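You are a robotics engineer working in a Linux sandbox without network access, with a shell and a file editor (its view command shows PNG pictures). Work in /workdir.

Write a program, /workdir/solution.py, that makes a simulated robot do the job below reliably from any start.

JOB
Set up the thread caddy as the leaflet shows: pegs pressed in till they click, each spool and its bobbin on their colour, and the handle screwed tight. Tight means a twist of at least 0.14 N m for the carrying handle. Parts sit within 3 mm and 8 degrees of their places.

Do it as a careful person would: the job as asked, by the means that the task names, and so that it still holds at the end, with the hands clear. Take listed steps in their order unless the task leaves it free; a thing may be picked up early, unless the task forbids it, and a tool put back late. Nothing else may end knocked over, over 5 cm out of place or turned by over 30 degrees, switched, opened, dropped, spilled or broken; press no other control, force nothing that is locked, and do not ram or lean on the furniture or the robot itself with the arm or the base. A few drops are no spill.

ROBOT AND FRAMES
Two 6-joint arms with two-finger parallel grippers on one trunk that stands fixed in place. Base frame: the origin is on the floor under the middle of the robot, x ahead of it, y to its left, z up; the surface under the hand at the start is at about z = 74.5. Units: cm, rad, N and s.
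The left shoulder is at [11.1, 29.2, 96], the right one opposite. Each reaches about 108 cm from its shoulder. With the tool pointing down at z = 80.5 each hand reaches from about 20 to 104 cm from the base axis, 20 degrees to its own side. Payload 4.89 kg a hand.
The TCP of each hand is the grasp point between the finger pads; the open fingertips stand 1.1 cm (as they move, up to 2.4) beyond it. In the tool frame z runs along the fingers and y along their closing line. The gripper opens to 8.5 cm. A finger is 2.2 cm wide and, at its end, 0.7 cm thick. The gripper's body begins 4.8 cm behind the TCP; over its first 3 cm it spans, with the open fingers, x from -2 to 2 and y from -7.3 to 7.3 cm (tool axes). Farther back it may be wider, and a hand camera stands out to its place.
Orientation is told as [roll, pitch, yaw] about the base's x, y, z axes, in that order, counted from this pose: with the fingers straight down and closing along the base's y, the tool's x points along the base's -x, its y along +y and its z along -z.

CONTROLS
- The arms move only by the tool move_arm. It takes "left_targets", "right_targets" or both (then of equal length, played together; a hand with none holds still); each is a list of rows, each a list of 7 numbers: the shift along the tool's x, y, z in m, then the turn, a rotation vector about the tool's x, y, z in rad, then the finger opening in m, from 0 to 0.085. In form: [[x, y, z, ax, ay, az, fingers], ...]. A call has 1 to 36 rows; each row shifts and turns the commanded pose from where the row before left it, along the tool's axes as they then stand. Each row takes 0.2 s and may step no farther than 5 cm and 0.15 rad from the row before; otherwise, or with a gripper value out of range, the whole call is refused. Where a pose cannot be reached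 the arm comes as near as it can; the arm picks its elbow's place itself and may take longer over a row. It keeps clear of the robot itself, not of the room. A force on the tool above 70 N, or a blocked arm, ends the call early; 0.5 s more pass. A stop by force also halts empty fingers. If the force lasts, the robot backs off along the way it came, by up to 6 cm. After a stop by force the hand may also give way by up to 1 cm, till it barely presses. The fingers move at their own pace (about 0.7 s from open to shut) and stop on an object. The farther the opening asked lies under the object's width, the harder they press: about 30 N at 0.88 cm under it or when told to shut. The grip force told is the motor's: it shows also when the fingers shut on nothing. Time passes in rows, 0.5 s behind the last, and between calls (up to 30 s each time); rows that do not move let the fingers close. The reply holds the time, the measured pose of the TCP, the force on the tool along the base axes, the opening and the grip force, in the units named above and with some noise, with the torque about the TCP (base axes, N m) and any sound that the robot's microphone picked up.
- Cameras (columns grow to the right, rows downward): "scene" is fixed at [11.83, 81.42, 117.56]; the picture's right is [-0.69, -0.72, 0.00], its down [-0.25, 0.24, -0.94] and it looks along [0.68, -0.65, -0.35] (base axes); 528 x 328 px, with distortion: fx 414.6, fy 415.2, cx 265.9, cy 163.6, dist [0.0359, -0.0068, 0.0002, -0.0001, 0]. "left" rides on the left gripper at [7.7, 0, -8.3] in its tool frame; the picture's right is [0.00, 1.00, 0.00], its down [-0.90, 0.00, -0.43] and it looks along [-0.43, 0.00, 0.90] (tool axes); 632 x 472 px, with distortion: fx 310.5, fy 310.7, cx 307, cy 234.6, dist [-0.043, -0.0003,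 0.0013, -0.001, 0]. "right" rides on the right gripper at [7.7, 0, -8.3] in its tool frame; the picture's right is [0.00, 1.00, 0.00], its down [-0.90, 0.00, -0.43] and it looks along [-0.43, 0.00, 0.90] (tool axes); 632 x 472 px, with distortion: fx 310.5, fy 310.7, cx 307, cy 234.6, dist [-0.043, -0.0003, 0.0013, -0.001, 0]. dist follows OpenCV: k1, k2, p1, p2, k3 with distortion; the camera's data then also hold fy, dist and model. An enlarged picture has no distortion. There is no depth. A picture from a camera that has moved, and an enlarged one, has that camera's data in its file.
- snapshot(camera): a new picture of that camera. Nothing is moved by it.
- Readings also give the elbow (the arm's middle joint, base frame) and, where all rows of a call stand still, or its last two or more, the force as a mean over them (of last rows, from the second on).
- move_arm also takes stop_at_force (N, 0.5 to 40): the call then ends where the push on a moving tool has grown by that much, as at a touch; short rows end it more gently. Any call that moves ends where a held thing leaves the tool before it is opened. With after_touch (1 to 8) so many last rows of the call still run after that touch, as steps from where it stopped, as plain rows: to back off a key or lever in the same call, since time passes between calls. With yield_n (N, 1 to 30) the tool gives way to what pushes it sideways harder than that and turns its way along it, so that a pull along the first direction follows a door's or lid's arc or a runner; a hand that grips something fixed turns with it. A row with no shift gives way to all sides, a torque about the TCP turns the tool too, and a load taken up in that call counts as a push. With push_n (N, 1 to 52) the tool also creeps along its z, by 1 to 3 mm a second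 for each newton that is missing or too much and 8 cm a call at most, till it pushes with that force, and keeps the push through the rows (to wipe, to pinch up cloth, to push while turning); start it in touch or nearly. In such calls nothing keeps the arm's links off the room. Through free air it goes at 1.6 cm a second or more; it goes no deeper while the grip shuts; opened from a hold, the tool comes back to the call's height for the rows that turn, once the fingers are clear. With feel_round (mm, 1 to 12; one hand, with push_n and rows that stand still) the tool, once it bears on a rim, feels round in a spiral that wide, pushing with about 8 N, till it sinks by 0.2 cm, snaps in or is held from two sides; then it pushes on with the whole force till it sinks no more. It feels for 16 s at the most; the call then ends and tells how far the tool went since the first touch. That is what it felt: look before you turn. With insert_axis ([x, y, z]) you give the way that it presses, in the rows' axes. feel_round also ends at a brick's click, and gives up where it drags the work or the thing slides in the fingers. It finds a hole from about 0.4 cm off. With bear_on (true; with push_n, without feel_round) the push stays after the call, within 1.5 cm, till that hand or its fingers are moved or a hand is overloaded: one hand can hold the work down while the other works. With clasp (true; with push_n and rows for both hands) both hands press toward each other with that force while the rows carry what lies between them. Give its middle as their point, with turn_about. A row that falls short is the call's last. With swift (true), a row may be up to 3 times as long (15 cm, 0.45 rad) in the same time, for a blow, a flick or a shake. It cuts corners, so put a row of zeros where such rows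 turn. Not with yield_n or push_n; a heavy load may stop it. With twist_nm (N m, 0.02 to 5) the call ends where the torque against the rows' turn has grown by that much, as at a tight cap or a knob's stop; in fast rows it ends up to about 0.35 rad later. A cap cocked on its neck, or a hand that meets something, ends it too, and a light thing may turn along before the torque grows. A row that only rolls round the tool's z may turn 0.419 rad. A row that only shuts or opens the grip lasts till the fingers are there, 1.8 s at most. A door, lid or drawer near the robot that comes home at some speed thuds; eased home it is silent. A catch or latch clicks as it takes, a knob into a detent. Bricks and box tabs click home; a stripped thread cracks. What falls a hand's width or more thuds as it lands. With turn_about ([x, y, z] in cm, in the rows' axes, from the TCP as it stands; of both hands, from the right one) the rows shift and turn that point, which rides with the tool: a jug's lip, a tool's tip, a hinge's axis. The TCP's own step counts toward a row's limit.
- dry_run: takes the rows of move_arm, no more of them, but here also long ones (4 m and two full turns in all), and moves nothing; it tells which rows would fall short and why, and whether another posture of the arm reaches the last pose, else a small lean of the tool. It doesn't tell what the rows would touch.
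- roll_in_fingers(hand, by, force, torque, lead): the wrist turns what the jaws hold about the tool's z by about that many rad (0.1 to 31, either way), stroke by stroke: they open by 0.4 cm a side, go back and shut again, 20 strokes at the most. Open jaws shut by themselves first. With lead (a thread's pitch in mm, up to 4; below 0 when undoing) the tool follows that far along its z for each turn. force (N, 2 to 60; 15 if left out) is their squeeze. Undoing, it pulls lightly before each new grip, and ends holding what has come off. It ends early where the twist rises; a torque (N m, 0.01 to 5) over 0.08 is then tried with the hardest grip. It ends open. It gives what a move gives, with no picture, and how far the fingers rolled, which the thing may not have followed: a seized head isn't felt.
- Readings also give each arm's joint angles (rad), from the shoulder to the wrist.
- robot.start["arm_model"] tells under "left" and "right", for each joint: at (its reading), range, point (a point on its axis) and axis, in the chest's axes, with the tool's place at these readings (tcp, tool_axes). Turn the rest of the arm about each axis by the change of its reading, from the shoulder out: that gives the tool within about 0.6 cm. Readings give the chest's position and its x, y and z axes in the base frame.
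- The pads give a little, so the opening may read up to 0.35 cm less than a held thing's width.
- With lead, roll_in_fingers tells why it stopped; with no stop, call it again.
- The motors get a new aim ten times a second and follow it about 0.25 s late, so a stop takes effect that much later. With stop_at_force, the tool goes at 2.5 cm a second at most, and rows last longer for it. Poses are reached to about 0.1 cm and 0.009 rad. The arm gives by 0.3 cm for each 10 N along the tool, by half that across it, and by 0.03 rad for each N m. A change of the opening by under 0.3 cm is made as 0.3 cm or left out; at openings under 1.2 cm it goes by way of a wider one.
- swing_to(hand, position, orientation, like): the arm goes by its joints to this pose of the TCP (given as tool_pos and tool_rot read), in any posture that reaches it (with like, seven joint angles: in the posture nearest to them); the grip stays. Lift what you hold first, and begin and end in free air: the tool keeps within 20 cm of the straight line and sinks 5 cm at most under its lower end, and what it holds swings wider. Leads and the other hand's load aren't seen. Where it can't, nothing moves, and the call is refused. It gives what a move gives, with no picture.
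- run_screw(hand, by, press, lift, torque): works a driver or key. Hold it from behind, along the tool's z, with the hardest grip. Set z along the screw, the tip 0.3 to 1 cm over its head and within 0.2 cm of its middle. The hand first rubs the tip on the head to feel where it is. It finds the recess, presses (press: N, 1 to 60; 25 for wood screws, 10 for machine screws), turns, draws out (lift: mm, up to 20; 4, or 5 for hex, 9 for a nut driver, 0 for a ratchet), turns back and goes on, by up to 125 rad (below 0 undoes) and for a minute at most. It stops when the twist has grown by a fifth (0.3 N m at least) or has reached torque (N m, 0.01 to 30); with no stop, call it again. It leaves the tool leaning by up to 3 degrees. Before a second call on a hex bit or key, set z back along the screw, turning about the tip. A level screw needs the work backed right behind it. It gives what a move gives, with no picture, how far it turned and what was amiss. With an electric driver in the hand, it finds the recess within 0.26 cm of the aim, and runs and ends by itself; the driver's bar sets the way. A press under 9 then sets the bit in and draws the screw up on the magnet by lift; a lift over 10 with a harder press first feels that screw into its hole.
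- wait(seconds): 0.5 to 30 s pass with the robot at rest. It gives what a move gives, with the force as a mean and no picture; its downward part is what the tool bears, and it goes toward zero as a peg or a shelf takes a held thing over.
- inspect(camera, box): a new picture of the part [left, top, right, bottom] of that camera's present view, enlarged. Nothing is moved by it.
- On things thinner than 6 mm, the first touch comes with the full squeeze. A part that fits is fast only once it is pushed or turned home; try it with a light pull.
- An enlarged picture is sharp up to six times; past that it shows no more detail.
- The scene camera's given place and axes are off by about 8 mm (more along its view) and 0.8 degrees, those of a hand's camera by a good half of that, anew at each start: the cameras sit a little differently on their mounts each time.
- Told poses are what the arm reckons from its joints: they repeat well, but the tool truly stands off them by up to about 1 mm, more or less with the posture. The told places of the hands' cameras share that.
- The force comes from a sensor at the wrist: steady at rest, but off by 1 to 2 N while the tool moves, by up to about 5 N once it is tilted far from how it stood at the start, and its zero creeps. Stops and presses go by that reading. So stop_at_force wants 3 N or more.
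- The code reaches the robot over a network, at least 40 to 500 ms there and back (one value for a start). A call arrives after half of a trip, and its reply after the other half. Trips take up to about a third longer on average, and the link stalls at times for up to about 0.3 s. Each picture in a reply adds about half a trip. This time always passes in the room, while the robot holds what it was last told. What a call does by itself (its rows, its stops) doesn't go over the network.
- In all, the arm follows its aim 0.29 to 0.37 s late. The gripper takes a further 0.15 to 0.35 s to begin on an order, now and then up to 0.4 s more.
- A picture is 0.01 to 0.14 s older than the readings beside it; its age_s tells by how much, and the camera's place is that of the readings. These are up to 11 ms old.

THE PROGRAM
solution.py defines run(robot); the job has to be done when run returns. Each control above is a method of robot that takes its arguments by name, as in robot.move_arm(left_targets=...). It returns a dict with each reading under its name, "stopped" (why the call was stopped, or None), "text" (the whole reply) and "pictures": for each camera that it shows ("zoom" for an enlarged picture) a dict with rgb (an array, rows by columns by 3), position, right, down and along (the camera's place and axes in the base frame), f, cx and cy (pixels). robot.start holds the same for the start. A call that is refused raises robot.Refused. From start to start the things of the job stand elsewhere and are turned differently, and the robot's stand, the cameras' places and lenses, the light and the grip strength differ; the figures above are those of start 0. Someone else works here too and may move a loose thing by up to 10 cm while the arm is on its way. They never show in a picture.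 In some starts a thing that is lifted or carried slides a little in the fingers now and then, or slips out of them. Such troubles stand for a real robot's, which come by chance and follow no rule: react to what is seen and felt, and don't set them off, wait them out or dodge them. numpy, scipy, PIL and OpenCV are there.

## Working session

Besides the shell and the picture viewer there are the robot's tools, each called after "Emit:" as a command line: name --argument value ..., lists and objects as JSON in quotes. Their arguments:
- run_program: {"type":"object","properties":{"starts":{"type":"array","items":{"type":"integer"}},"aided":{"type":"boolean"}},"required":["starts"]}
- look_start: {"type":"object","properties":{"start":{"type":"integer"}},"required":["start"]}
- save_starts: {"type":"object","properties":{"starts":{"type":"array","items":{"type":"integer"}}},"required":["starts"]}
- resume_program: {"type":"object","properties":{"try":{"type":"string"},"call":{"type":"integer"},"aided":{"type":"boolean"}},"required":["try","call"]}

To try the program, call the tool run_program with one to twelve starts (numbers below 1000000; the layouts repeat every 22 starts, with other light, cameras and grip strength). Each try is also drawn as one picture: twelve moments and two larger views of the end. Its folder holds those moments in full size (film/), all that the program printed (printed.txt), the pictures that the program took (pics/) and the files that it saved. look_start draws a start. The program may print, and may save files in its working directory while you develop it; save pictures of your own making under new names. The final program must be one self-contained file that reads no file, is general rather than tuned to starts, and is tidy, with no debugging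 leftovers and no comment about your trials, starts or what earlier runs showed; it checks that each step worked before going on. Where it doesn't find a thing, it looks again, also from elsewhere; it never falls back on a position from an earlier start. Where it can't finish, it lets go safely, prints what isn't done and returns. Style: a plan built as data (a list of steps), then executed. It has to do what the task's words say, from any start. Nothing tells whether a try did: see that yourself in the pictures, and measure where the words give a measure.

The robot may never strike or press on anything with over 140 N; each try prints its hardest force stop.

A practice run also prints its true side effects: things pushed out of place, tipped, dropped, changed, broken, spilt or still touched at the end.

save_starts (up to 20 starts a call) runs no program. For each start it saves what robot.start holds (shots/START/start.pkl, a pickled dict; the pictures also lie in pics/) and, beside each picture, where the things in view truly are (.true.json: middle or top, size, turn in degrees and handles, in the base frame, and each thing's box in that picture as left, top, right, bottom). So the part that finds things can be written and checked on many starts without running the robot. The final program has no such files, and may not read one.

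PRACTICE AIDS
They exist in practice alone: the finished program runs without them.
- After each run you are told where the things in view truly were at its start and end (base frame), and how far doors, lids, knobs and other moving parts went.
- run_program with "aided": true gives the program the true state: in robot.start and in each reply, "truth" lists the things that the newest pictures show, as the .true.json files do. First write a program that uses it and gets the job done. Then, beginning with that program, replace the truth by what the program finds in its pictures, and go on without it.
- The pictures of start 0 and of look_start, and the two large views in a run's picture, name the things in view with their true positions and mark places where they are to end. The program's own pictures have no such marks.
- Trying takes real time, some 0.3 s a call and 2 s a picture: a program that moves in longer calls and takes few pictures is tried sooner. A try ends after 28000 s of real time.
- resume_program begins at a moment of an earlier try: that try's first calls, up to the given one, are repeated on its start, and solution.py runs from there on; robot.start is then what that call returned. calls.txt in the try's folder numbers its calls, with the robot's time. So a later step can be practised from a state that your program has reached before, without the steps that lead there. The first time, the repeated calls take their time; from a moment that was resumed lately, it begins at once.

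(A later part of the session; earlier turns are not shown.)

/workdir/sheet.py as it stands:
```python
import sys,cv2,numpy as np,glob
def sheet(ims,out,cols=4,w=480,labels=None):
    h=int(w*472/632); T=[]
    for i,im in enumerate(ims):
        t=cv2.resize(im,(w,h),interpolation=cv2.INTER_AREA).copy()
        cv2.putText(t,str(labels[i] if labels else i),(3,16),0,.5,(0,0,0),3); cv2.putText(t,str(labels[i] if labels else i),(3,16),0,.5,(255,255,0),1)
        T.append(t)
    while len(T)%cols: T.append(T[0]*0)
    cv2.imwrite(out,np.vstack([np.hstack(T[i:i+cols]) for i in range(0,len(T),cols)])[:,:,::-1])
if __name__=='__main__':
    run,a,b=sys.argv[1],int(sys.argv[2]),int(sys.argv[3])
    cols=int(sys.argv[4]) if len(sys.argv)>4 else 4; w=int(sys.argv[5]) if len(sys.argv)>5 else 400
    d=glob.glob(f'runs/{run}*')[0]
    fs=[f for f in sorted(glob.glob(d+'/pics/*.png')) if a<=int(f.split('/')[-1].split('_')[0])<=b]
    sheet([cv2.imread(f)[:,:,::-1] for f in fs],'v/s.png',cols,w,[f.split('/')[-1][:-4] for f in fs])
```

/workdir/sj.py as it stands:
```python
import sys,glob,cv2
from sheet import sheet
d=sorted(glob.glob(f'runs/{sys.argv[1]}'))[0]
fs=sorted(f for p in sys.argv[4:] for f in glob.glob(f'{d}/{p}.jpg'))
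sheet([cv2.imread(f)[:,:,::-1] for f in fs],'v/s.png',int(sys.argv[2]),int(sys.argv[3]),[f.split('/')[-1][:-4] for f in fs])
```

View /workdir/v/s.png

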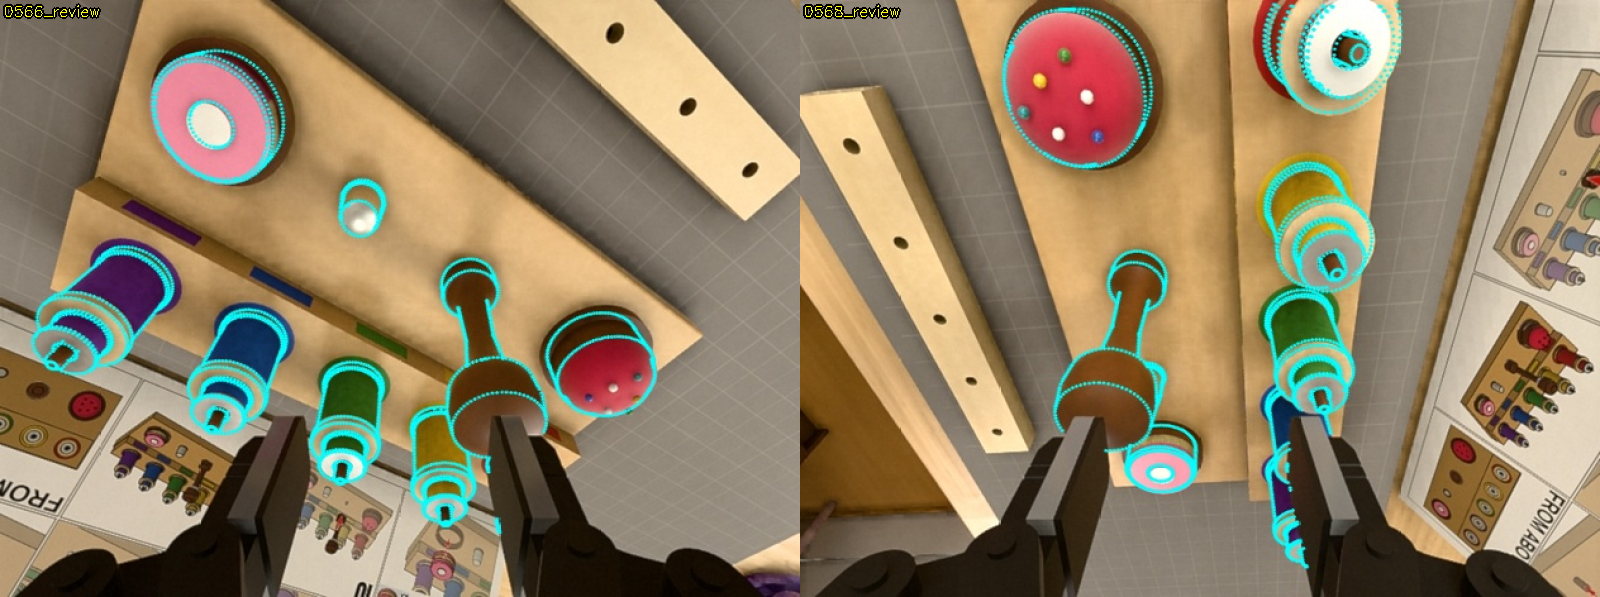

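```bash
cd /workdir && sed -n '/== peg of the red/,$p' runs/022_start42/log.txt | cut -c1-230 | head -60
```

```text
72s == peg of the red hole call 47 real 261
112s  look l moved [-0.06  0.01  0.02]  e 0.63
116s  there e 0.60 [ 0.03 -0.04 -0.01]
120s  there e 0.61 [ 0.01 -0.07  0.  ]
123s  fetched l[0.1 h0.0 p0.1/0.0 q0.0/0.0] lean 0.00 gap 0.59
127s  load 60 shift(tool) [-0.06  0.04 -0.  ] turn [0.003, -0.005] sup 0.63 
127s  caddy [-0.02  0.01 -0.  ] yaw 0.002 sup 0.91
130s  load 62 shift(tool) [-0.05 -0.02 -0.01] turn [-0.003, 0.002] sup 0.57 
130s  caddy [0.01 0.01 0.  ] yaw 0.000 sup 0.91
135s    call 64 move {'stop_a': 7} z 82.87 F [-0.2 -0.4  0. ] Mz 0.04 gap 0.59 TOUCH 
137s  seated, off [ 0.03 -0.03  0.63]
146s    call 70 move {'stop_a': 5} z 88.4 F [-0.4 -0.5  1.1] Mz 0.03 gap 0.0 TOUCH 
148s    call 71 move {'push_n': 20} z 88.19 F [ 0.4 -0.5 18.9] Mz 0.01 gap 0.0  
150s    call 72 move {'push_n': 32} z 87.71 F [ 0.4 -0.8 33. ] Mz 0.02 gap 0.0  heard: snap
152s  done 
152s == peg of the yellow hole call 75 real 458
159s  look l moved [-0.07  0.    0.04]  e 0.62
162s  there e 0.63 [ 0.03 -0.03 -0.01]
166s  there e 0.57 [ 0.   -0.06 -0.01]
170s  fetched l[0.1 h0.0 p0.1/0.0 q0.0/0.0] lean 0.00 gap 0.59
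172s  load 87 shift(tool) [-0.04  0.02  0.  ] turn [0.004, -0.001] sup 0.56 
172s  caddy [-0.01 -0.   -0.  ] yaw 0.000 sup 0.90
176s  load 89 shift(tool) [-0.04 -0.01  1.08] turn [-0.01, 0.014] sup 0.47 
176s  caddy [-0.01  0.01  0.  ] yaw 0.000 sup 0.70
182s    call 91 move {'stop_a': 7} z 82.86 F [-0.4 -0.2  0. ] Mz 0.01 gap 0.59 TOUCH 
185s  load 94 shift(tool) [-0.07  0.04 -0.02] turn [0.009, 0.001] sup 0.62 
185s  caddy [ 0.01 -0.01 -0.  ] yaw -0.000 sup 0.69
190s    call 96 move {'stop_a': 7} z 82.87 F [-0.2  0.1  0.5] Mz 0.02 gap 0.59 TOUCH 
191s  seated, off [ 0.08 -0.05  0.52]
202s    call 102 move {'stop_a': 5} z 88.35 F [ 0.  -0.3 -0.2] Mz 0.0 gap 0.0 TOUCH 
204s    call 103 move {'push_n': 20} z 87.8 F [ 0.1  0.2 19.2] Mz 0.03 gap 0.0  heard: snap
213s TROUBLE in look call 110 it is not where it was
242s  caddy [ 0.01 -0.03  0.  ] yaw -0.002 sup 0.82
242s survey 16 pics 
266s TROUBLE in look call 140 it is not where it was
294s  caddy [-0.02  0.03  0.  ] yaw -0.000 sup 0.86
294s survey 16 pics 
313s  look l moved [-0.61  0.28  0.26]  e 0.50
319s  there e 0.50 [-0.   -0.06 -0.01]
323s  there e 0.52 [-0.03 -0.1   0.01]
326s  fetched l[0.1 h0.0 p0.1/0.0 q0.0/0.0] lean 0.00 gap 0.59
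329s  load 178 shift(tool) [ 0.07 -0.01 -0.73] turn [-0.01, 0.011] sup 0.40 
329s  caddy [ 0.99 -1.75 -0.  ] yaw 0.350 sup 0.11
329s TROUBLE in refit_caddy call 178 the caddy is not where it was
329s  put aside
344s    call 180 move {'stop_a': 3.5} z 84.43 F [-0.5 -0.4 -3.6] Mz 0.0 gap 0.59 TOUCH 
376s  caddy [-4.24 -9.49 -0.  ] yaw -0.003 sup 0.11
376s TROUBLE in refit_caddy call 208 the caddy is not where it was
423s  caddy [ -1.4  -11.65   0.  ] yaw -0.220 sup 0.08
423s TROUBLE in refit_caddy call 233 the caddy is not where it was
470s  caddy [  0.55 -13.07   0.  ] yaw -0.397 sup 0.09
470s TROUBLE in refit_caddy call 258 the caddy is not where it was
518s  caddy [  1.36 -13.93   0.  ] yaw -0.501 sup 0.10
518s TROUBLE in refit_caddy call 283 the caddy is not where it was
518s TROUBLE in do call 283 gave up on the peg of the yellow hole
542s {'move': 1210, 'snap': 12, 'insp': 132} rss 372
```

View /workdir/runs/022_start42/film.png

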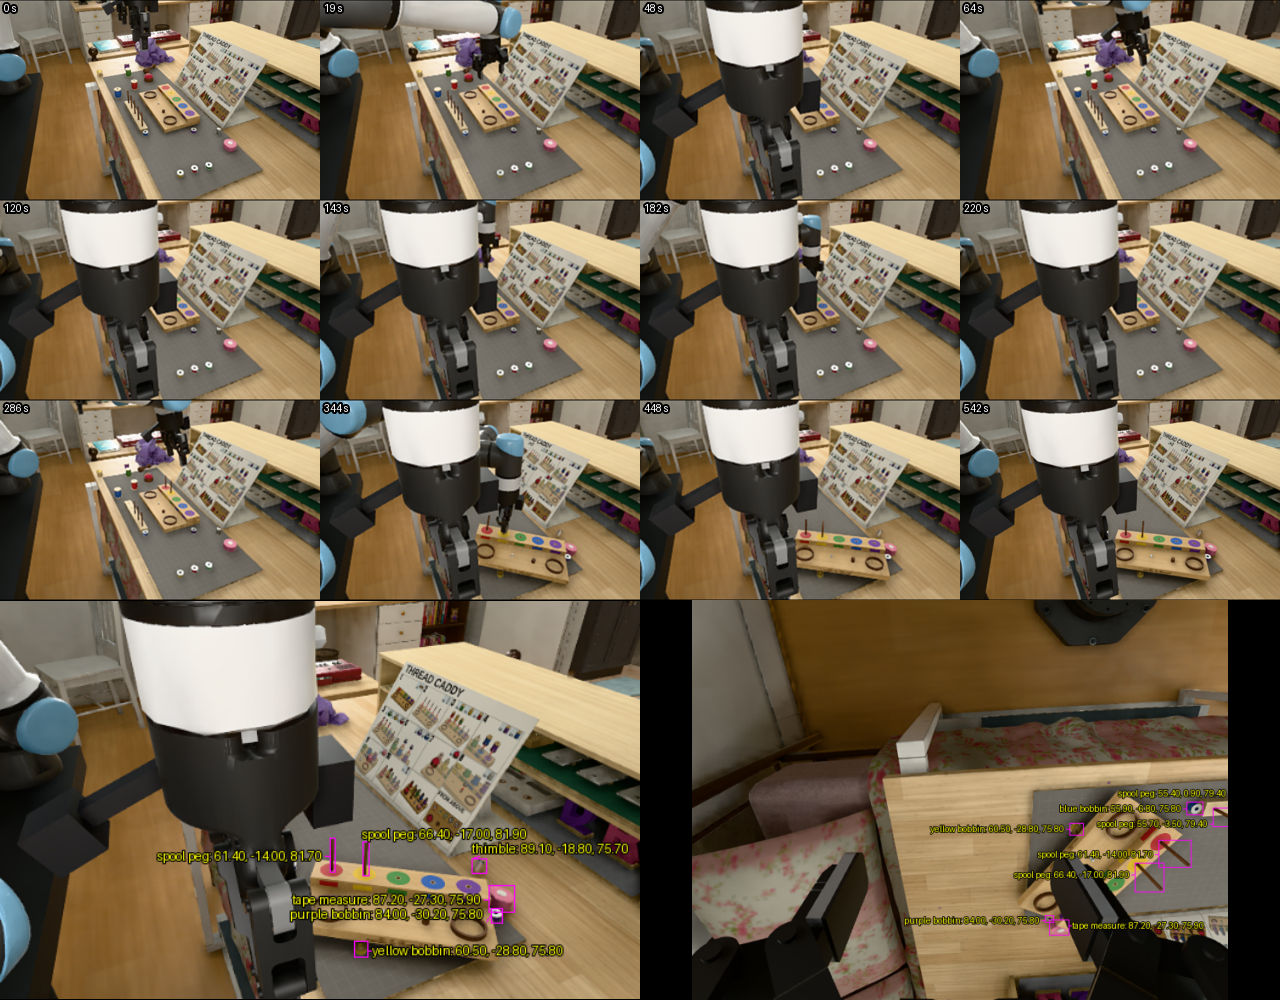

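```bash
cd /workdir && ls runs/022_start42/*.jpg | xargs -n1 basename | tr '\n' ' '; python sj.py 022_start42 4 420 '0075*' '008*' '009*' '01[0-7]*'; ls runs/022_start42/pics | sed -n '1,3p'; ls runs/022_start42/pics | wc -l
```

```text
0050_look.jpg 0052_look.jpg 0060_load.jpg 0062_load.jpg 0075_done.jpg 0077_look.jpg 0079_look.jpg 0087_load.jpg 0089_load.jpg 0094_load.jpg 0110_trouble.jpg 0140_trouble.jpg 0168_look.jpg 0170_look.jpg 0178_load.jpg 0178_trouble.jpg 0208_trouble.jpg 0233_trouble.jpg 0258_trouble.jpg 0283_trouble.jpg 000_left.json
000_left.png
000_right.json
294
```

View /workdir/v/s.png

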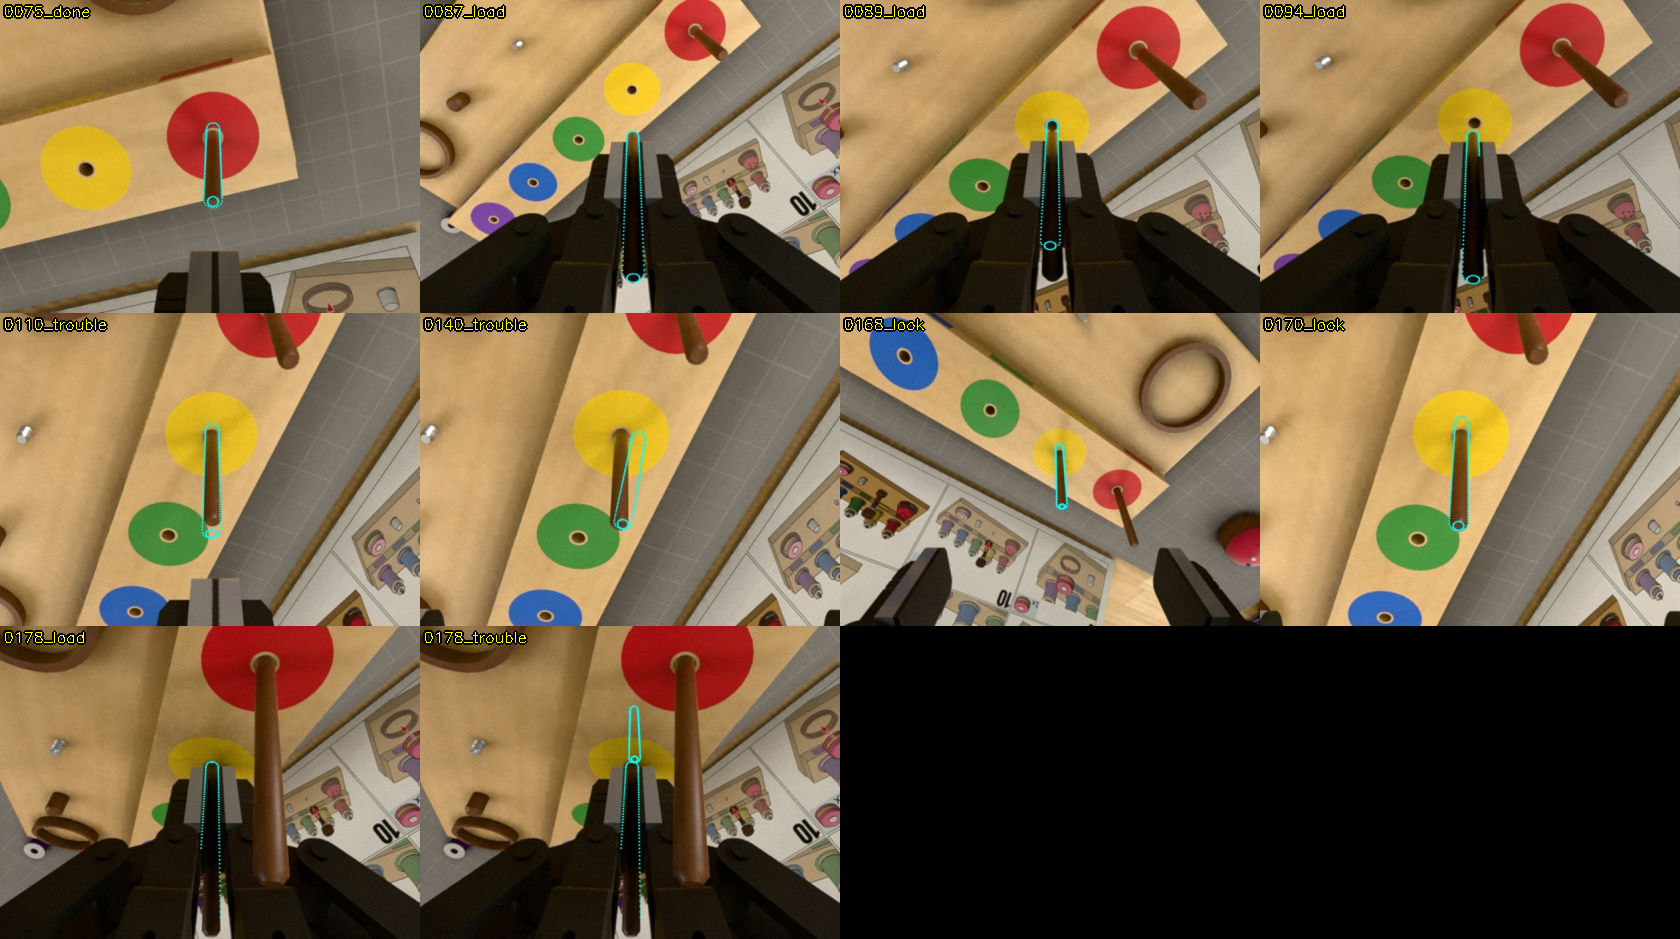

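```bash
cd /workdir && sed -n '/== peg of the green/,$p' runs/022_start38/log.txt | grep -v -E "caddy|there e" | cut -c1-200 | head -50; python sj.py 022_start38 4 420 '01[1-7]*'
```

```text
200s == peg of the green hole call 100 real 544
207s  look l moved [ 0.03  0.02 -0.07]  e 0.71
218s  fetched l[0.1 h0.0 p0.1/0.0 q0.0/0.0] lean 0.00 gap 0.59
221s    call 111 move {} z 90.16 F [-0.1  0.8  0.8] Mz 0.03 gap 0.0 stopped in row 9 (left hand): the held thing left the tool; the commanded pose is now the measured one heard: thud
221s TROUBLE in go call 111 it has slipped out of the fingers
251s survey 16 pics 
269s  look r moved [-0.07 -0.02 -0.01]  e 0.69
281s  fetched r[0.1 h0.0 p0.1/0.0 q0.0/0.0] lean 0.00 gap 0.59
283s  load 149 shift(tool) [ 0.04  0.05 -0.  ] turn [-0.002, 0.005] sup 0.54 
287s  load 151 shift(tool) [-0.   -0.02 -0.01] turn [0.002, -0.002] sup 0.48 
292s    call 153 move {'stop_a': 7} z 82.94 F [-0.5 -0.4 -3.6] Mz 0.02 gap 0.59 TOUCH 
293s  seated, off [ 0.03 -0.    0.68]
304s    call 159 move {'stop_a': 5} z 88.41 F [-0.5 -0.3  0.3] Mz 0.02 gap 0.0 TOUCH 
306s    call 160 move {'push_n': 20} z 88.18 F [-0.2  0.2 18.4] Mz 0.01 gap 0.0  
308s    call 161 move {'push_n': 32} z 87.73 F [-0.3  0.1 31.4] Mz 0.01 gap 0.0  heard: snap
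310s  done 
310s == peg of the blue hole call 164 real 825
318s  look r moved [-0.06  0.02  0.01]  e 0.68
329s  fetched r[0.0 h0.0 p0.0/0.0 q0.0/0.0] lean 0.00 gap 0.59
332s  load 176 shift(tool) [ 0.01 -0.    0.01] turn [0.005, -0.003] sup 0.53 
335s  load 178 shift(tool) [0.03 0.04 0.01] turn [0.001, -0.002] sup 0.61 
341s    call 180 move {'stop_a': 7} z 82.73 F [ 0.2 -0.1  0.2] Mz 0.01 gap 0.59 TOUCH 
342s  seated, off [-0.01 -0.01  0.43]
353s    call 186 move {'stop_a': 5} z 88.27 F [-0.6 -0.3  0.6] Mz 0.01 gap 0.0 TOUCH 
355s    call 187 move {'push_n': 20} z 87.74 F [-0.1  0.3 18.8] Mz 0.01 gap 0.0  heard: snap
357s  done 
357s == peg of the purple hole call 190 real 962
357s TROUBLE in look call 190 no place to look from
390s survey 16 pics 
408s TROUBLE in look call 219 it is not where it was
439s survey 16 pics 
439s TROUBLE in look call 245 no place to look from
477s survey 16 pics 
495s TROUBLE in look call 274 it is not where it was
526s survey 16 pics 
526s TROUBLE in look call 300 no place to look from
564s survey 16 pics 
582s TROUBLE in look call 330 it is not where it was
613s survey 16 pics 
613s TROUBLE in look call 356 no place to look from
613s TROUBLE in do call 356 gave up on the peg of the purple hole
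626s {'move': 1146, 'snap': 13, 'insp': 170} rss 351
```

View /workdir/v/s.png

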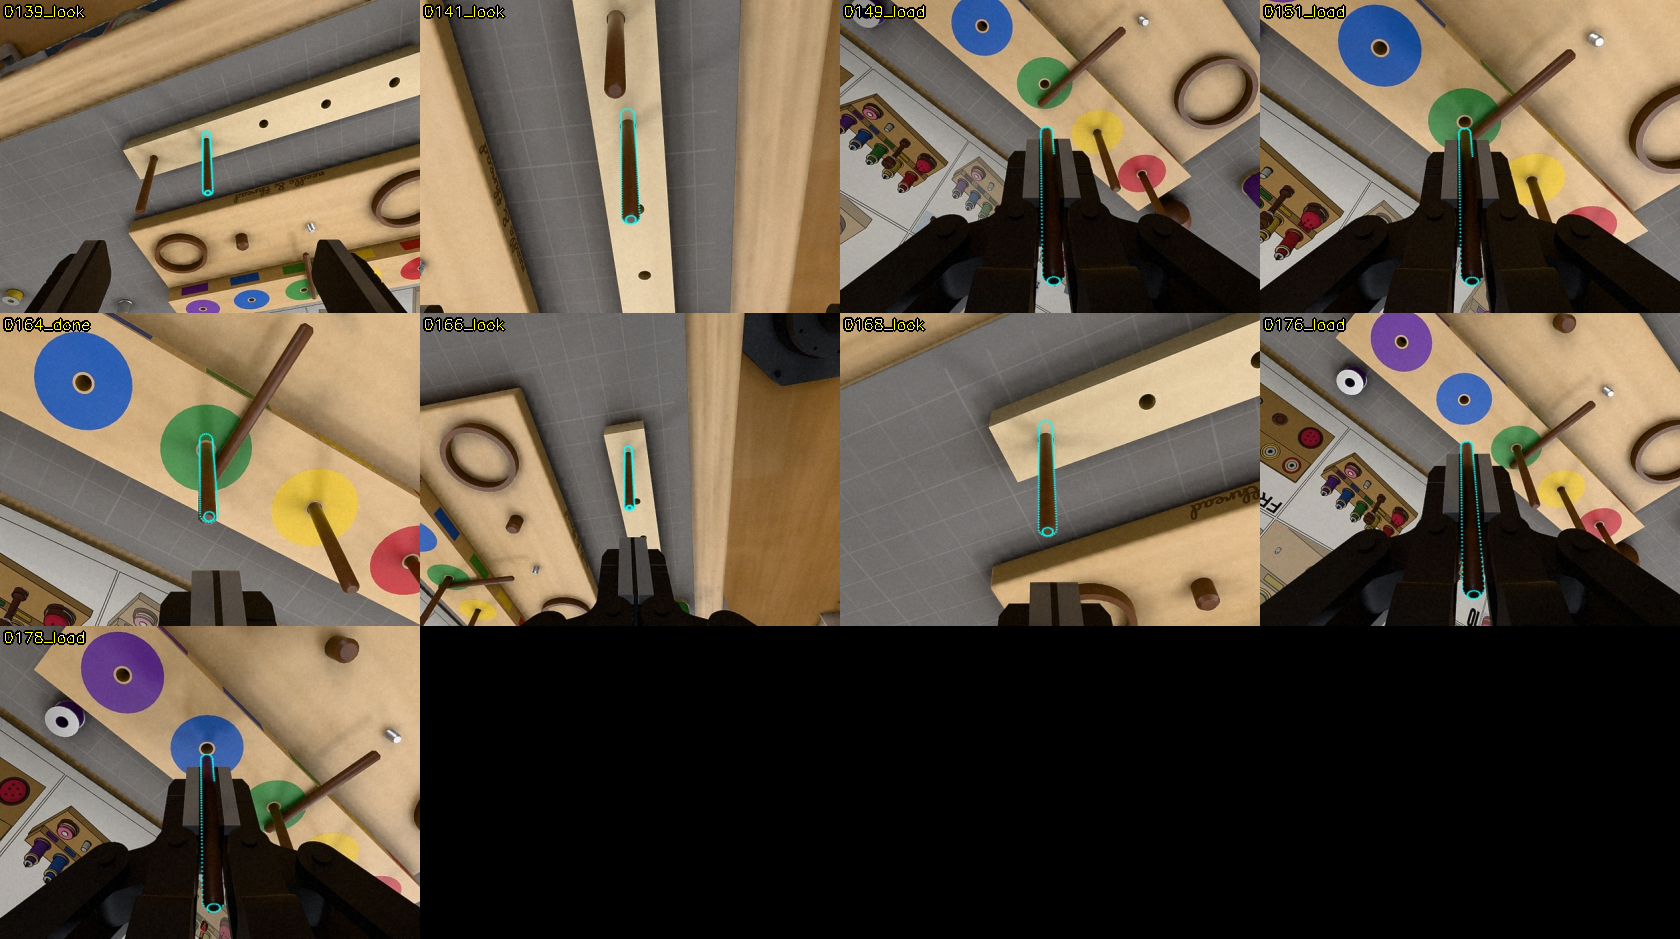

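```bash
cd /workdir && sed -n '/== peg of the yellow/,$p' runs/022_start46/log.txt | grep -v -E "caddy \[|there e|survey 16" | sed -e 's/the commanded pose is now the measured one//' -e 's/shift(tool)//' | cut -c1-210 | head -120
```

```text
155s == peg of the yellow hole call 72 real 398
163s  look r moved [ 0.03  0.04 -0.02]  e 0.62
176s  fetched r[0.6 h0.5 p0.1/0.0 q0.0/0.0] lean 0.00 gap 0.56
178s  load 84  [0.   0.02 0.01] turn [-0.005, -0.002] sup 0.48 
182s  load 86  [-0.04  0.03 -0.01] turn [0.009, 0.003] sup 0.57 
188s    call 88 move {'stop_a': 7} z 82.71 F [-0.7  0.3  0.9] Mz 0.01 gap 0.56 TOUCH 
190s  seated, off [0.01 0.   0.44]
201s    call 94 move {'stop_a': 5} z 88.35 F [-0.8 -0.2  1.2] Mz 0.0 gap 0.0 TOUCH 
203s    call 95 move {'push_n': 20} z 87.83 F [-0.4 -0.4 18.5] Mz -0.01 gap 0.0  heard: snap
223s TROUBLE in look call 106 it is not where it was
276s  look l moved [ 0.02 -0.   -0.  ]  e 0.67
289s  fetched l[0.1 h0.0 p0.1/0.0 q0.0/0.0] lean 0.00 gap 0.59
291s  load 143  [-0.08 -0.03  5.61] turn [0.005, 0.006] sup 0.66 
293s  load 145  [0.05 0.06 0.67] turn [-0.004, 0.031] sup 0.73 
297s    call 147 move {'stop_a': 7} z 90.05 F [-0.3 -0.2  0.7] Mz 0.03 gap 0.59 TOUCH 
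316s    call 149 move {'push_n': 10, 'feel_r': 2} z 90.04 F [ 0.5 -0.2  7.8] Mz 0.02 gap 0.59  the left tool went since the first touch: [0.05, -0.14, -0.01]
318s  load 152  [0.06 0.04 0.  ] turn [-0.004, 0.012] sup 0.64 
323s    call 154 move {'stop_a': 7} z 90.04 F [-0.2  0.2  1.2] Mz 0.02 gap 0.59 TOUCH 
342s    call 156 move {'push_n': 10, 'feel_r': 3} z 90.01 F [-0.8 -0.8  8.3] Mz 0.03 gap 0.59  the left tool went since the first touch: [-0.01, 0.29, -0.02]
344s  load 159  [ 0.01 -0.07  0.1 ] turn [-0.004, 0.026] sup 0.27 
344s TROUBLE in refit_load call 159 it is not in the fingers as it should be
344s  put aside
357s    call 162 move {'stop_a': 3.5} z 79.89 F [ 0.1 -0.2  0.9] Mz 0.03 gap 0.59 TOUCH 
413s  look r moved [0.05 0.09 0.06]  e 0.63
426s  fetched r[0.1 h0.0 p0.1/0.0 q0.0/0.0] lean 0.00 gap 0.59
428s  load 202  [-0.12 -0.05  5.79] turn [0.011, -0.001] sup 0.68 
430s  load 204  [-0.04  0.05  0.77] turn [0.003, 0.046] sup 0.74 
439s    call 206 move {'stop_a': 7} z 87.68 F [-1.9 -1.7  2.5] Mz 0.01 gap 0.59 TOUCH 
441s  load 209  [-0.07 -0.06  1.15] turn [-0.0, 0.017] sup 0.64 
449s    call 211 move {'stop_a': 7} z 87.66 F [-1.1 -0.4  1.6] Mz 0.01 gap 0.59 TOUCH 
452s  load 214  [-0.01  0.    1.1 ] turn [0.005, 0.027] sup 0.62 
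460s    call 216 move {'stop_a': 7} z 87.63 F [-1.2 -0.1  2.3] Mz 0.0 gap 0.59 TOUCH 
463s  load 219  [ 0.03 -0.13  1.11] turn [0.005, 0.04] sup 0.60 
471s    call 221 move {'stop_a': 7} z 87.57 F [-1.2  0.   2.3] Mz 0.0 gap 0.59 TOUCH 
474s TROUBLE in seat call 223 it does not go onto its seat
474s  put aside
486s    call 226 move {'stop_a': 3.5} z 79.84 F [-1.9 -0.4  2. ] Mz -0.02 gap 0.59 TOUCH 
541s  look l moved [-0.08 -0.05  0.16]  e 0.71
555s  fetched l[0.0 h0.0 p0.0/0.0 q0.0/0.0] lean 0.00 gap 0.59
558s  load 266  [-0.    0.04  5.56] turn [0.008, -0.008] sup 0.59 
560s  load 268  [-0.03  0.18  0.48] turn [0.018, -0.017] sup 0.73 
567s    call 270 move {'stop_a': 7} z 87.84 F [0.  0.  2.1] Mz 0.03 gap 0.59 TOUCH 
570s  load 273  [0.18 0.11 0.79] turn [0.027, -0.055] sup 0.67 
578s    call 275 move {'stop_a': 7} z 87.75 F [ 0.4 -0.1  2.1] Mz 0.04 gap 0.59 TOUCH 
580s  load 278  [0.07 0.13 0.01] turn [0.002, -0.001] sup 0.47 
588s    call 280 move {'stop_a': 7} z 87.13 F [ 0.1 -0.1  1.3] Mz 0.02 gap 0.59 TOUCH 
590s  load 283  [-0.23 -0.06  1.  ] turn [-0.018, 0.035] sup 0.36 
597s    call 285 move {'stop_a': 7} z 87.81 F [ 0.2 -0.2  1.3] Mz 0.04 gap 0.59 TOUCH 
600s TROUBLE in seat call 287 it does not go onto its seat
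600s  put aside
613s    call 290 move {'stop_a': 3.5} z 79.96 F [-0.1 -0.1  1.2] Mz 0.03 gap 0.59 TOUCH 
668s    call 321 move {'stop_a': 5} z 87.91 F [-1.3  0.3  1.5] Mz 0.02 gap 0.0 TOUCH 
670s    call 322 move {'push_n': 20} z 87.8 F [-0.9 -0.3 19.2] Mz 0.03 gap 0.0  
672s    call 323 move {'push_n': 32} z 87.77 F [-0.3  0.4 33. ] Mz 0.02 gap 0.0  
674s    call 324 move {'push_n': 42} z 87.7 F [ 0.9  0.9 41.1] Mz 0.03 gap 0.0  
676s    call 325 move {'push_n': 52} z 87.59 F [ 1.7  1.8 51.5] Mz 0.0 gap 0.0  
679s TROUBLE in press call 327 it does not click in
745s TROUBLE in look call 360 it is not where it was
799s    call 390 move {'stop_a': 5} z 87.89 F [-0.4 -0.6  2.1] Mz 0.02 gap 0.0 TOUCH 
801s    call 391 move {'push_n': 20} z 87.81 F [ 0.1  0.4 20. ] Mz 0.03 gap 0.0  
803s    call 392 move {'push_n': 32} z 87.77 F [ 0.6  0.2 31.8] Mz 0.02 gap 0.0  
806s    call 393 move {'push_n': 42} z 87.75 F [ 0.8  1.3 41.3] Mz 0.01 gap 0.0  
808s    call 394 move {'push_n': 52} z 87.72 F [ 1.9  1.6 50.9] Mz 0.02 gap 0.0  
810s  done 
810s == peg of the green hole call 397 real 2323
822s  look r moved [-0.12 -0.02  0.17]  e 0.73
838s  fetched r>lie[3.2 h3.0 p0.2/0.0 q0.0/0.0] lean -1.57 gap 0.56
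841s  load 409  [0.02 0.01 0.03] turn [-0.0, 0.012] sup 0.67 
846s    call 411 move {'stop_a': 3.5} z 77.81 F [-1.  -0.5  1.8] Mz 0.02 gap 0.56 TOUCH 
861s  look r moved [ 0.07 -0.09 -0.31]  e 0.74
880s  look l moved [-0.09 -0.07  0.15]  e 0.69
896s    call 429 move {} z 85.31 F [-0.2  0.2  0.1] Mz 0.01 gap 0.0 stopped in row 4 (left hand): the held thing left the tool;  
896s TROUBLE in go call 429 it has slipped out of the fingers
952s  look r moved [-0.08 -0.05  0.02]  e 0.73
972s  look l moved [-0.06 -0.04  0.15]  e 0.68
988s  fetched l>lie[4.2 h4.0 p0.2/0.0 q0.0/0.0] lean -1.57 gap 0.59
990s  load 473  [-0.11  0.01  0.  ] turn [0.0, 0.013] sup 0.74 
994s    call 475 move {'stop_a': 3.5} z 77.8 F [0.3 0.4 1. ] Mz 0.04 gap 0.59 TOUCH 
1010s  look l moved [-0.14 -0.09 -0.1 ]  e 0.72
1027s  look r moved [-0.03  0.01  0.01]  e 0.60
1044s  fetched r>lie[4.1 h4.0 p0.1/0.0 q0.0/0.0] lean 1.57 gap 0.56
1046s    call 494 move {} z 79.33 F [-0.6  0.   1.3] Mz 0.01 gap 0.0 stopped in row 7 (right hand): the held thing left the tool;  
1046s TROUBLE in go call 494 it has slipped out of the fingers
1110s  look l moved [-0.21 -0.08  0.16]  e 0.68
1125s  fetched l>lie[4.2 h4.0 p0.2/0.0 q0.0/0.0] lean -1.57 gap 0.56
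1128s  load 532  [-0.09 -0.04  0.  ] turn [-0.0, 0.013] sup 0.86 
1132s    call 534 move {'stop_a': 3.5} z 77.79 F [0.1 0.5 1.4] Mz 0.03 gap 0.56 TOUCH 
1148s  look l moved [ 0.04  0.1  -0.07]  e 0.71
1163s  fetched l>lie[4.2 h4.0 p0.2/0.0 q0.0/0.0] lean -1.57 gap 0.59
1165s  load 549  [-0.05  0.01  0.03] turn [0.0, 0.024] sup 0.74 
1170s    call 551 move {'stop_a': 3.5} z 77.74 F [-0.4  0.1  1.2] Mz 0.04 gap 0.59 TOUCH 
1189s  look l moved [-0.13 -0.14  0.01]  e 0.72
1208s  look r moved [ 0.04  0.07 -0.06]  e 0.57
1208s TROUBLE in fetch call 564 there is no way to take it
1276s  look l moved [-0.02  0.06  0.27]  e 0.74
1293s  fetched l>lie[3.2 h3.0 p0.2/0.0 q0.0/0.0] lean -1.57 gap 0.56
1296s  load 602  [-0.05 -0.02 -0.01] turn [-0.0, 0.003] sup 0.82 
1301s    call 604 move {'stop_a': 3.5} z 77.77 F [0.2 0.2 0.8] Mz 0.04 gap 0.56 TOUCH 
1315s  look l moved [-0.03 -0.03 -0.02]  e 0.70
1330s  fetched l>lie[3.0 h3.0 p0.0/0.0 q0.0/0.0] lean -1.57 gap 0.59
1332s  load 619  [-0.02 -0.    0.01] turn [0.0, 0.013] sup 0.73 
1336s    call 621 move {'stop_a': 3.5} z 77.75 F [0.  0.3 1.6] Mz 0.04 gap 0.59 TOUCH 
1351s  look l moved [-0.01 -0.05 -0.02]  e 0.73
1365s  fetched l>lie[3.1 h3.0 p0.1/0.0 q0.0/0.0] lean -1.57 gap 0.59
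1367s  load 636  [-0.06  0.    0.  ] turn [0.0, 0.011] sup 0.69 
1371s    call 638 move {'stop_a': 3.5} z 77.77 F [0.  0.2 1.2] Mz 0.06 gap 0.59 TOUCH 
1386s  look l moved [-0.1  -0.08  0.04]  e 0.72
1400s    call 651 move {} z 85.26 F [0.2 0.1 0.3] Mz 0.05 gap 0.0 stopped in row 4 (left hand): the held thing left the tool;  
1400s TROUBLE in go call 651 it has slipped out of the fingers
1455s  look r moved [ 0.09  0.19 -0.12]  e 0.63
1471s  look l moved [-0.08 -0.2   0.23]  e 0.72
1486s  fetched l>lie[3.6 h3.5 p0.1/0.0 q0.0/0.0] lean -1.57 gap 0.56
1488s  load 694  [-0.08 -0.   -0.01] turn [0.0, 0.009] sup 0.68 
1492s    call 696 move {'stop_a': 3.5} z 77.77 F [0.1 0.2 1.4] Mz 0.07 gap 0.56 TOUCH 
1507s  look l moved [-0.1  -0.03 -0.01]  e 0.69
1522s  fetched l>lie[3.1 h3.0 p0.1/0.0 q0.0/0.0] lean -1.57 gap 0.56
1524s  load 711  [-0.08  0.    0.  ] turn [0.0, 0.012] sup 0.76 
1528s    call 713 move {'stop_a': 3.5} z 77.81 F [-0.2  0.8  1.5] Mz 0.05 gap 0.56 TOUCH 
1543s  look l moved [-0.11 -0.06 -0.  ]  e 0.71
1557s  fetched l>lie[3.1 h3.0 p0.1/0.0 q0.0/0.0] lean 1.57 gap 0.59
```

```bash
cd /workdir && (sed -n '/== purple spool/,/== red bobbin/p' runs/022_start43/log.txt;  sed -n '/== thimble/,$p' runs/022_start43/log.txt) | grep -v -E "caddy \[|there e" | sed -e 's/the commanded pose is now the measured one//' -e 's/shift(tool)//' | cut -c1-200 | head -60; grep -h "load" runs/022_start{22,43,38,45,47,52}/log.txt | awk -F'[][]' '{split($2,a," "); if (a[1]^2+a[2]^2+a[3]^2>0.09) print}' | cut -c1-120
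```

```text
526s == purple spool call 265 real 1576
534s  look l moved [0.01 0.06 0.  ]  e 0.83
546s  fetched l[0.0 h0.0 p0.0/0.0 q0.0/0.0] lean 0.00 gap 3.19
548s    call 276 move {} z 93.02 F [ 1.4  0.9 -0.1] Mz -0.02 gap 2.07 stopped in row 6 (left hand): the held thing left the tool;  heard: thud
548s TROUBLE in go call 276 it has slipped out of the fingers
573s survey 16 pics 
596s  look l moved [0.07 0.01 0.  ]  e 0.85
608s  fetched l[0.0 h0.0 p0.0/0.0 q0.0/0.0] lean 0.00 gap 3.19
612s  load 314  [-0.02  0.03 -0.01] turn [-0.001, 0.001] sup 0.83 
614s  load 316  [-0.02  0.01 -0.01] turn [0.0, 0.001] sup 0.82 
629s    call 319 move {'stop_a': 7} z 83.4 F [2.  1.2 0.5] Mz -0.01 gap 3.19 TOUCH 
631s  seated, off [ 0.01 -0.05 -0.02]
634s  done 
634s == red bobbin call 323 real 1843
847s == thimble call 443 real 2512
855s  look l moved [-0.08  0.05 -0.  ]  e 0.81
864s  fetched l[0.2 h0.0 p0.0/0.0 q0.1/0.0] lean 0.00 gap 1.88
868s    call 454 move {} z 84.44 F [0.8 1.  0.9] Mz 0.0 gap 0.84 stopped in row 12 (left hand): the held thing left the tool;  
868s TROUBLE in go call 454 it has slipped out of the fingers
894s survey 16 pics 
922s TROUBLE in look call 489 it is not where it was
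1038s survey 48 pics thimble MISSING
1038s TROUBLE in attempt call 565 it is not to be seen
1092s survey 16 pics 
1107s TROUBLE in look call 594 it is not where it was
1224s survey 48 pics thimble MISSING
1224s TROUBLE in attempt call 670 it is not to be seen
1278s survey 16 pics 
1306s  look l moved [9.95 2.6  2.5 ]  e 0.57
1306s  look l moved [3.02 9.26 0.67]  e 0.57
1320s TROUBLE in fetch call 710 the fingers did not get it
1436s survey 48 pics thimble MISSING
1436s TROUBLE in attempt call 787 it is not to be seen
1436s TROUBLE in do call 787 gave up on the thimble
1470s {'move': 3098, 'snap': 10, 'insp': 372} rss 432
192s  load 90 shift(tool) [0.06 0.03 0.85] turn [0.017, 0.005] sup 0.43 
641s  load 311 shift(tool) [-0.22  0.02 -0.41] turn [0.001, -0.003] sup 0.85 
```

```bash
cd /workdir
ls runs/022_start42/pics | sed -n '100,104p'; cat runs/022_start42/pics/$(ls runs/022_start42/pics | grep zoom.json | sed -n 30p); sed -n '104,112p' runs/022_start42/calls.txt | cut -c1-150; cat dev.py; cat tf.py | head -50
```

```text
143_zoom.png
145_zoom.json
145_zoom.png
146_zoom.json
146_zoom.png
{"position": [68.06, 17.59, 93.01], "right": [0.6558, 0.7549, -0.0101], "down": [0.6803, -0.5851, 0.4416], "along": [0.3273, -0.2964, -0.8972], "f": 442.2, "cx": 321.2, "cy": 172.7, "age_s": 0.049}104 204.7 s move_arm
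105 205.7 s move_arm
106 205.8 s inspect
107 208.4 s move_arm
108 208.6 s inspect
109 212.6 s move_arm
110 212.7 s inspect
111 219.5 s move_arm
112 219.6 s inspect
import glob,pickle,numpy as np,cv2,sys,json
def source(): return ''.join(open(f).read() for f in sorted(glob.glob('/workdir/src/*.py')))
exec(compile(source(),'built','exec'),globals())
from sheet import sheet
def draw(view,bodies,others=(),im=None,col=(0,255,255),step=.1,scale=1):
    im=view.rgb.copy() if im is None else im
    for b in bodies:
        P,_=seen_edges(b,view,[o for o in list(bodies)+list(others) if o is not b],step)
        for u in (view.project(P)+.5)*scale-.5: cv2.circle(im,(int(round(u[0]*8)),int(round(u[1]*8))),8,col,-1,cv2.LINE_AA,3)
    return im
from cstat import *
import time,multiprocessing as mp
np.set_printoptions(precision=2,suppress=True,linewidth=200)
def one(s):
    S=load(s); t=time.time(); V=S['left_tiles']+S['right_tiles']; c=S['left_caddy']
    g=map_ground(c,V); rack=find_rack(c,V,g); g2=g.plus([c,rack]); g2.limits=g.limits; t1=time.time()-t
    pegs=[fit(Body(PEG,rack.to_base(h)),V,[rack],(.1,.1,.01,.02,.02,.02))[0] for h in RACK_HOLES]
    pe=[evidence(p,framing(V,p),[rack]) for p in pegs]
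    TB={(k,b.colour):(b,tl) for k,b,tl in truth_bodies(S)}
    known=list(pegs); out=[]; found={}
    for k in KINDS.values():
        if k.name=='peg': continue
        for col in (COLOURS if k.paint=='thread' else ['']):
            t0=time.time(); b,e=find_part(k,col,V,[c,rack],known,g2); dt=time.time()-t0
            tb=TB.get((k.name.split()[0],col)); nm=k.name[:3]+col[:1]
            if b is None: out.append(f'!{nm} none'); continue
            known.append(b); found[k.name,col]=(b.place,b.axes); tilt=np.degrees(np.arccos(abs(b.axis[2]) if k.reversible else b.axis[2]))
            d=np.linalg.norm(b.middle-tb[0].middle) if tb else 0; dtl=abs(tilt-min(tb[1],180-tb[1])) if tb else 0
            if d>.25 or dtl>4 or e<.65 or dt>6: out.append(f"{'!' if d>.4 or dtl>8 else ''}{nm} e{e:.2f} d{d:.2f} t{tilt:.0f}/{tb[1] if tb else ''} {dt:.0f}s")
    pickle.dump(dict(found=found,rack=(rack.place,rack.axes),pegs=[(p.place,p.axes) for p in pegs],heights=g.heights,limits=g.limits,caddy=(c.place,c.axes),start={k:v for k,v in S['start'].items()}),open(f'data/world{s}.pkl','wb'))
    return f"{s} {t1:.0f}/{time.time()-t:.0f}s rack{c.to_local(rack.place)[:2]} pegs{min(pe):.2f} "+' | '.join(out)
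if __name__=='__main__':
    cv2.setNumThreads(1)
    with mp.Pool(2) as p:
        for r in p.imap(one,[int(a) for a in sys.argv[1:]] or range(22)): print(r,flush=True)
```

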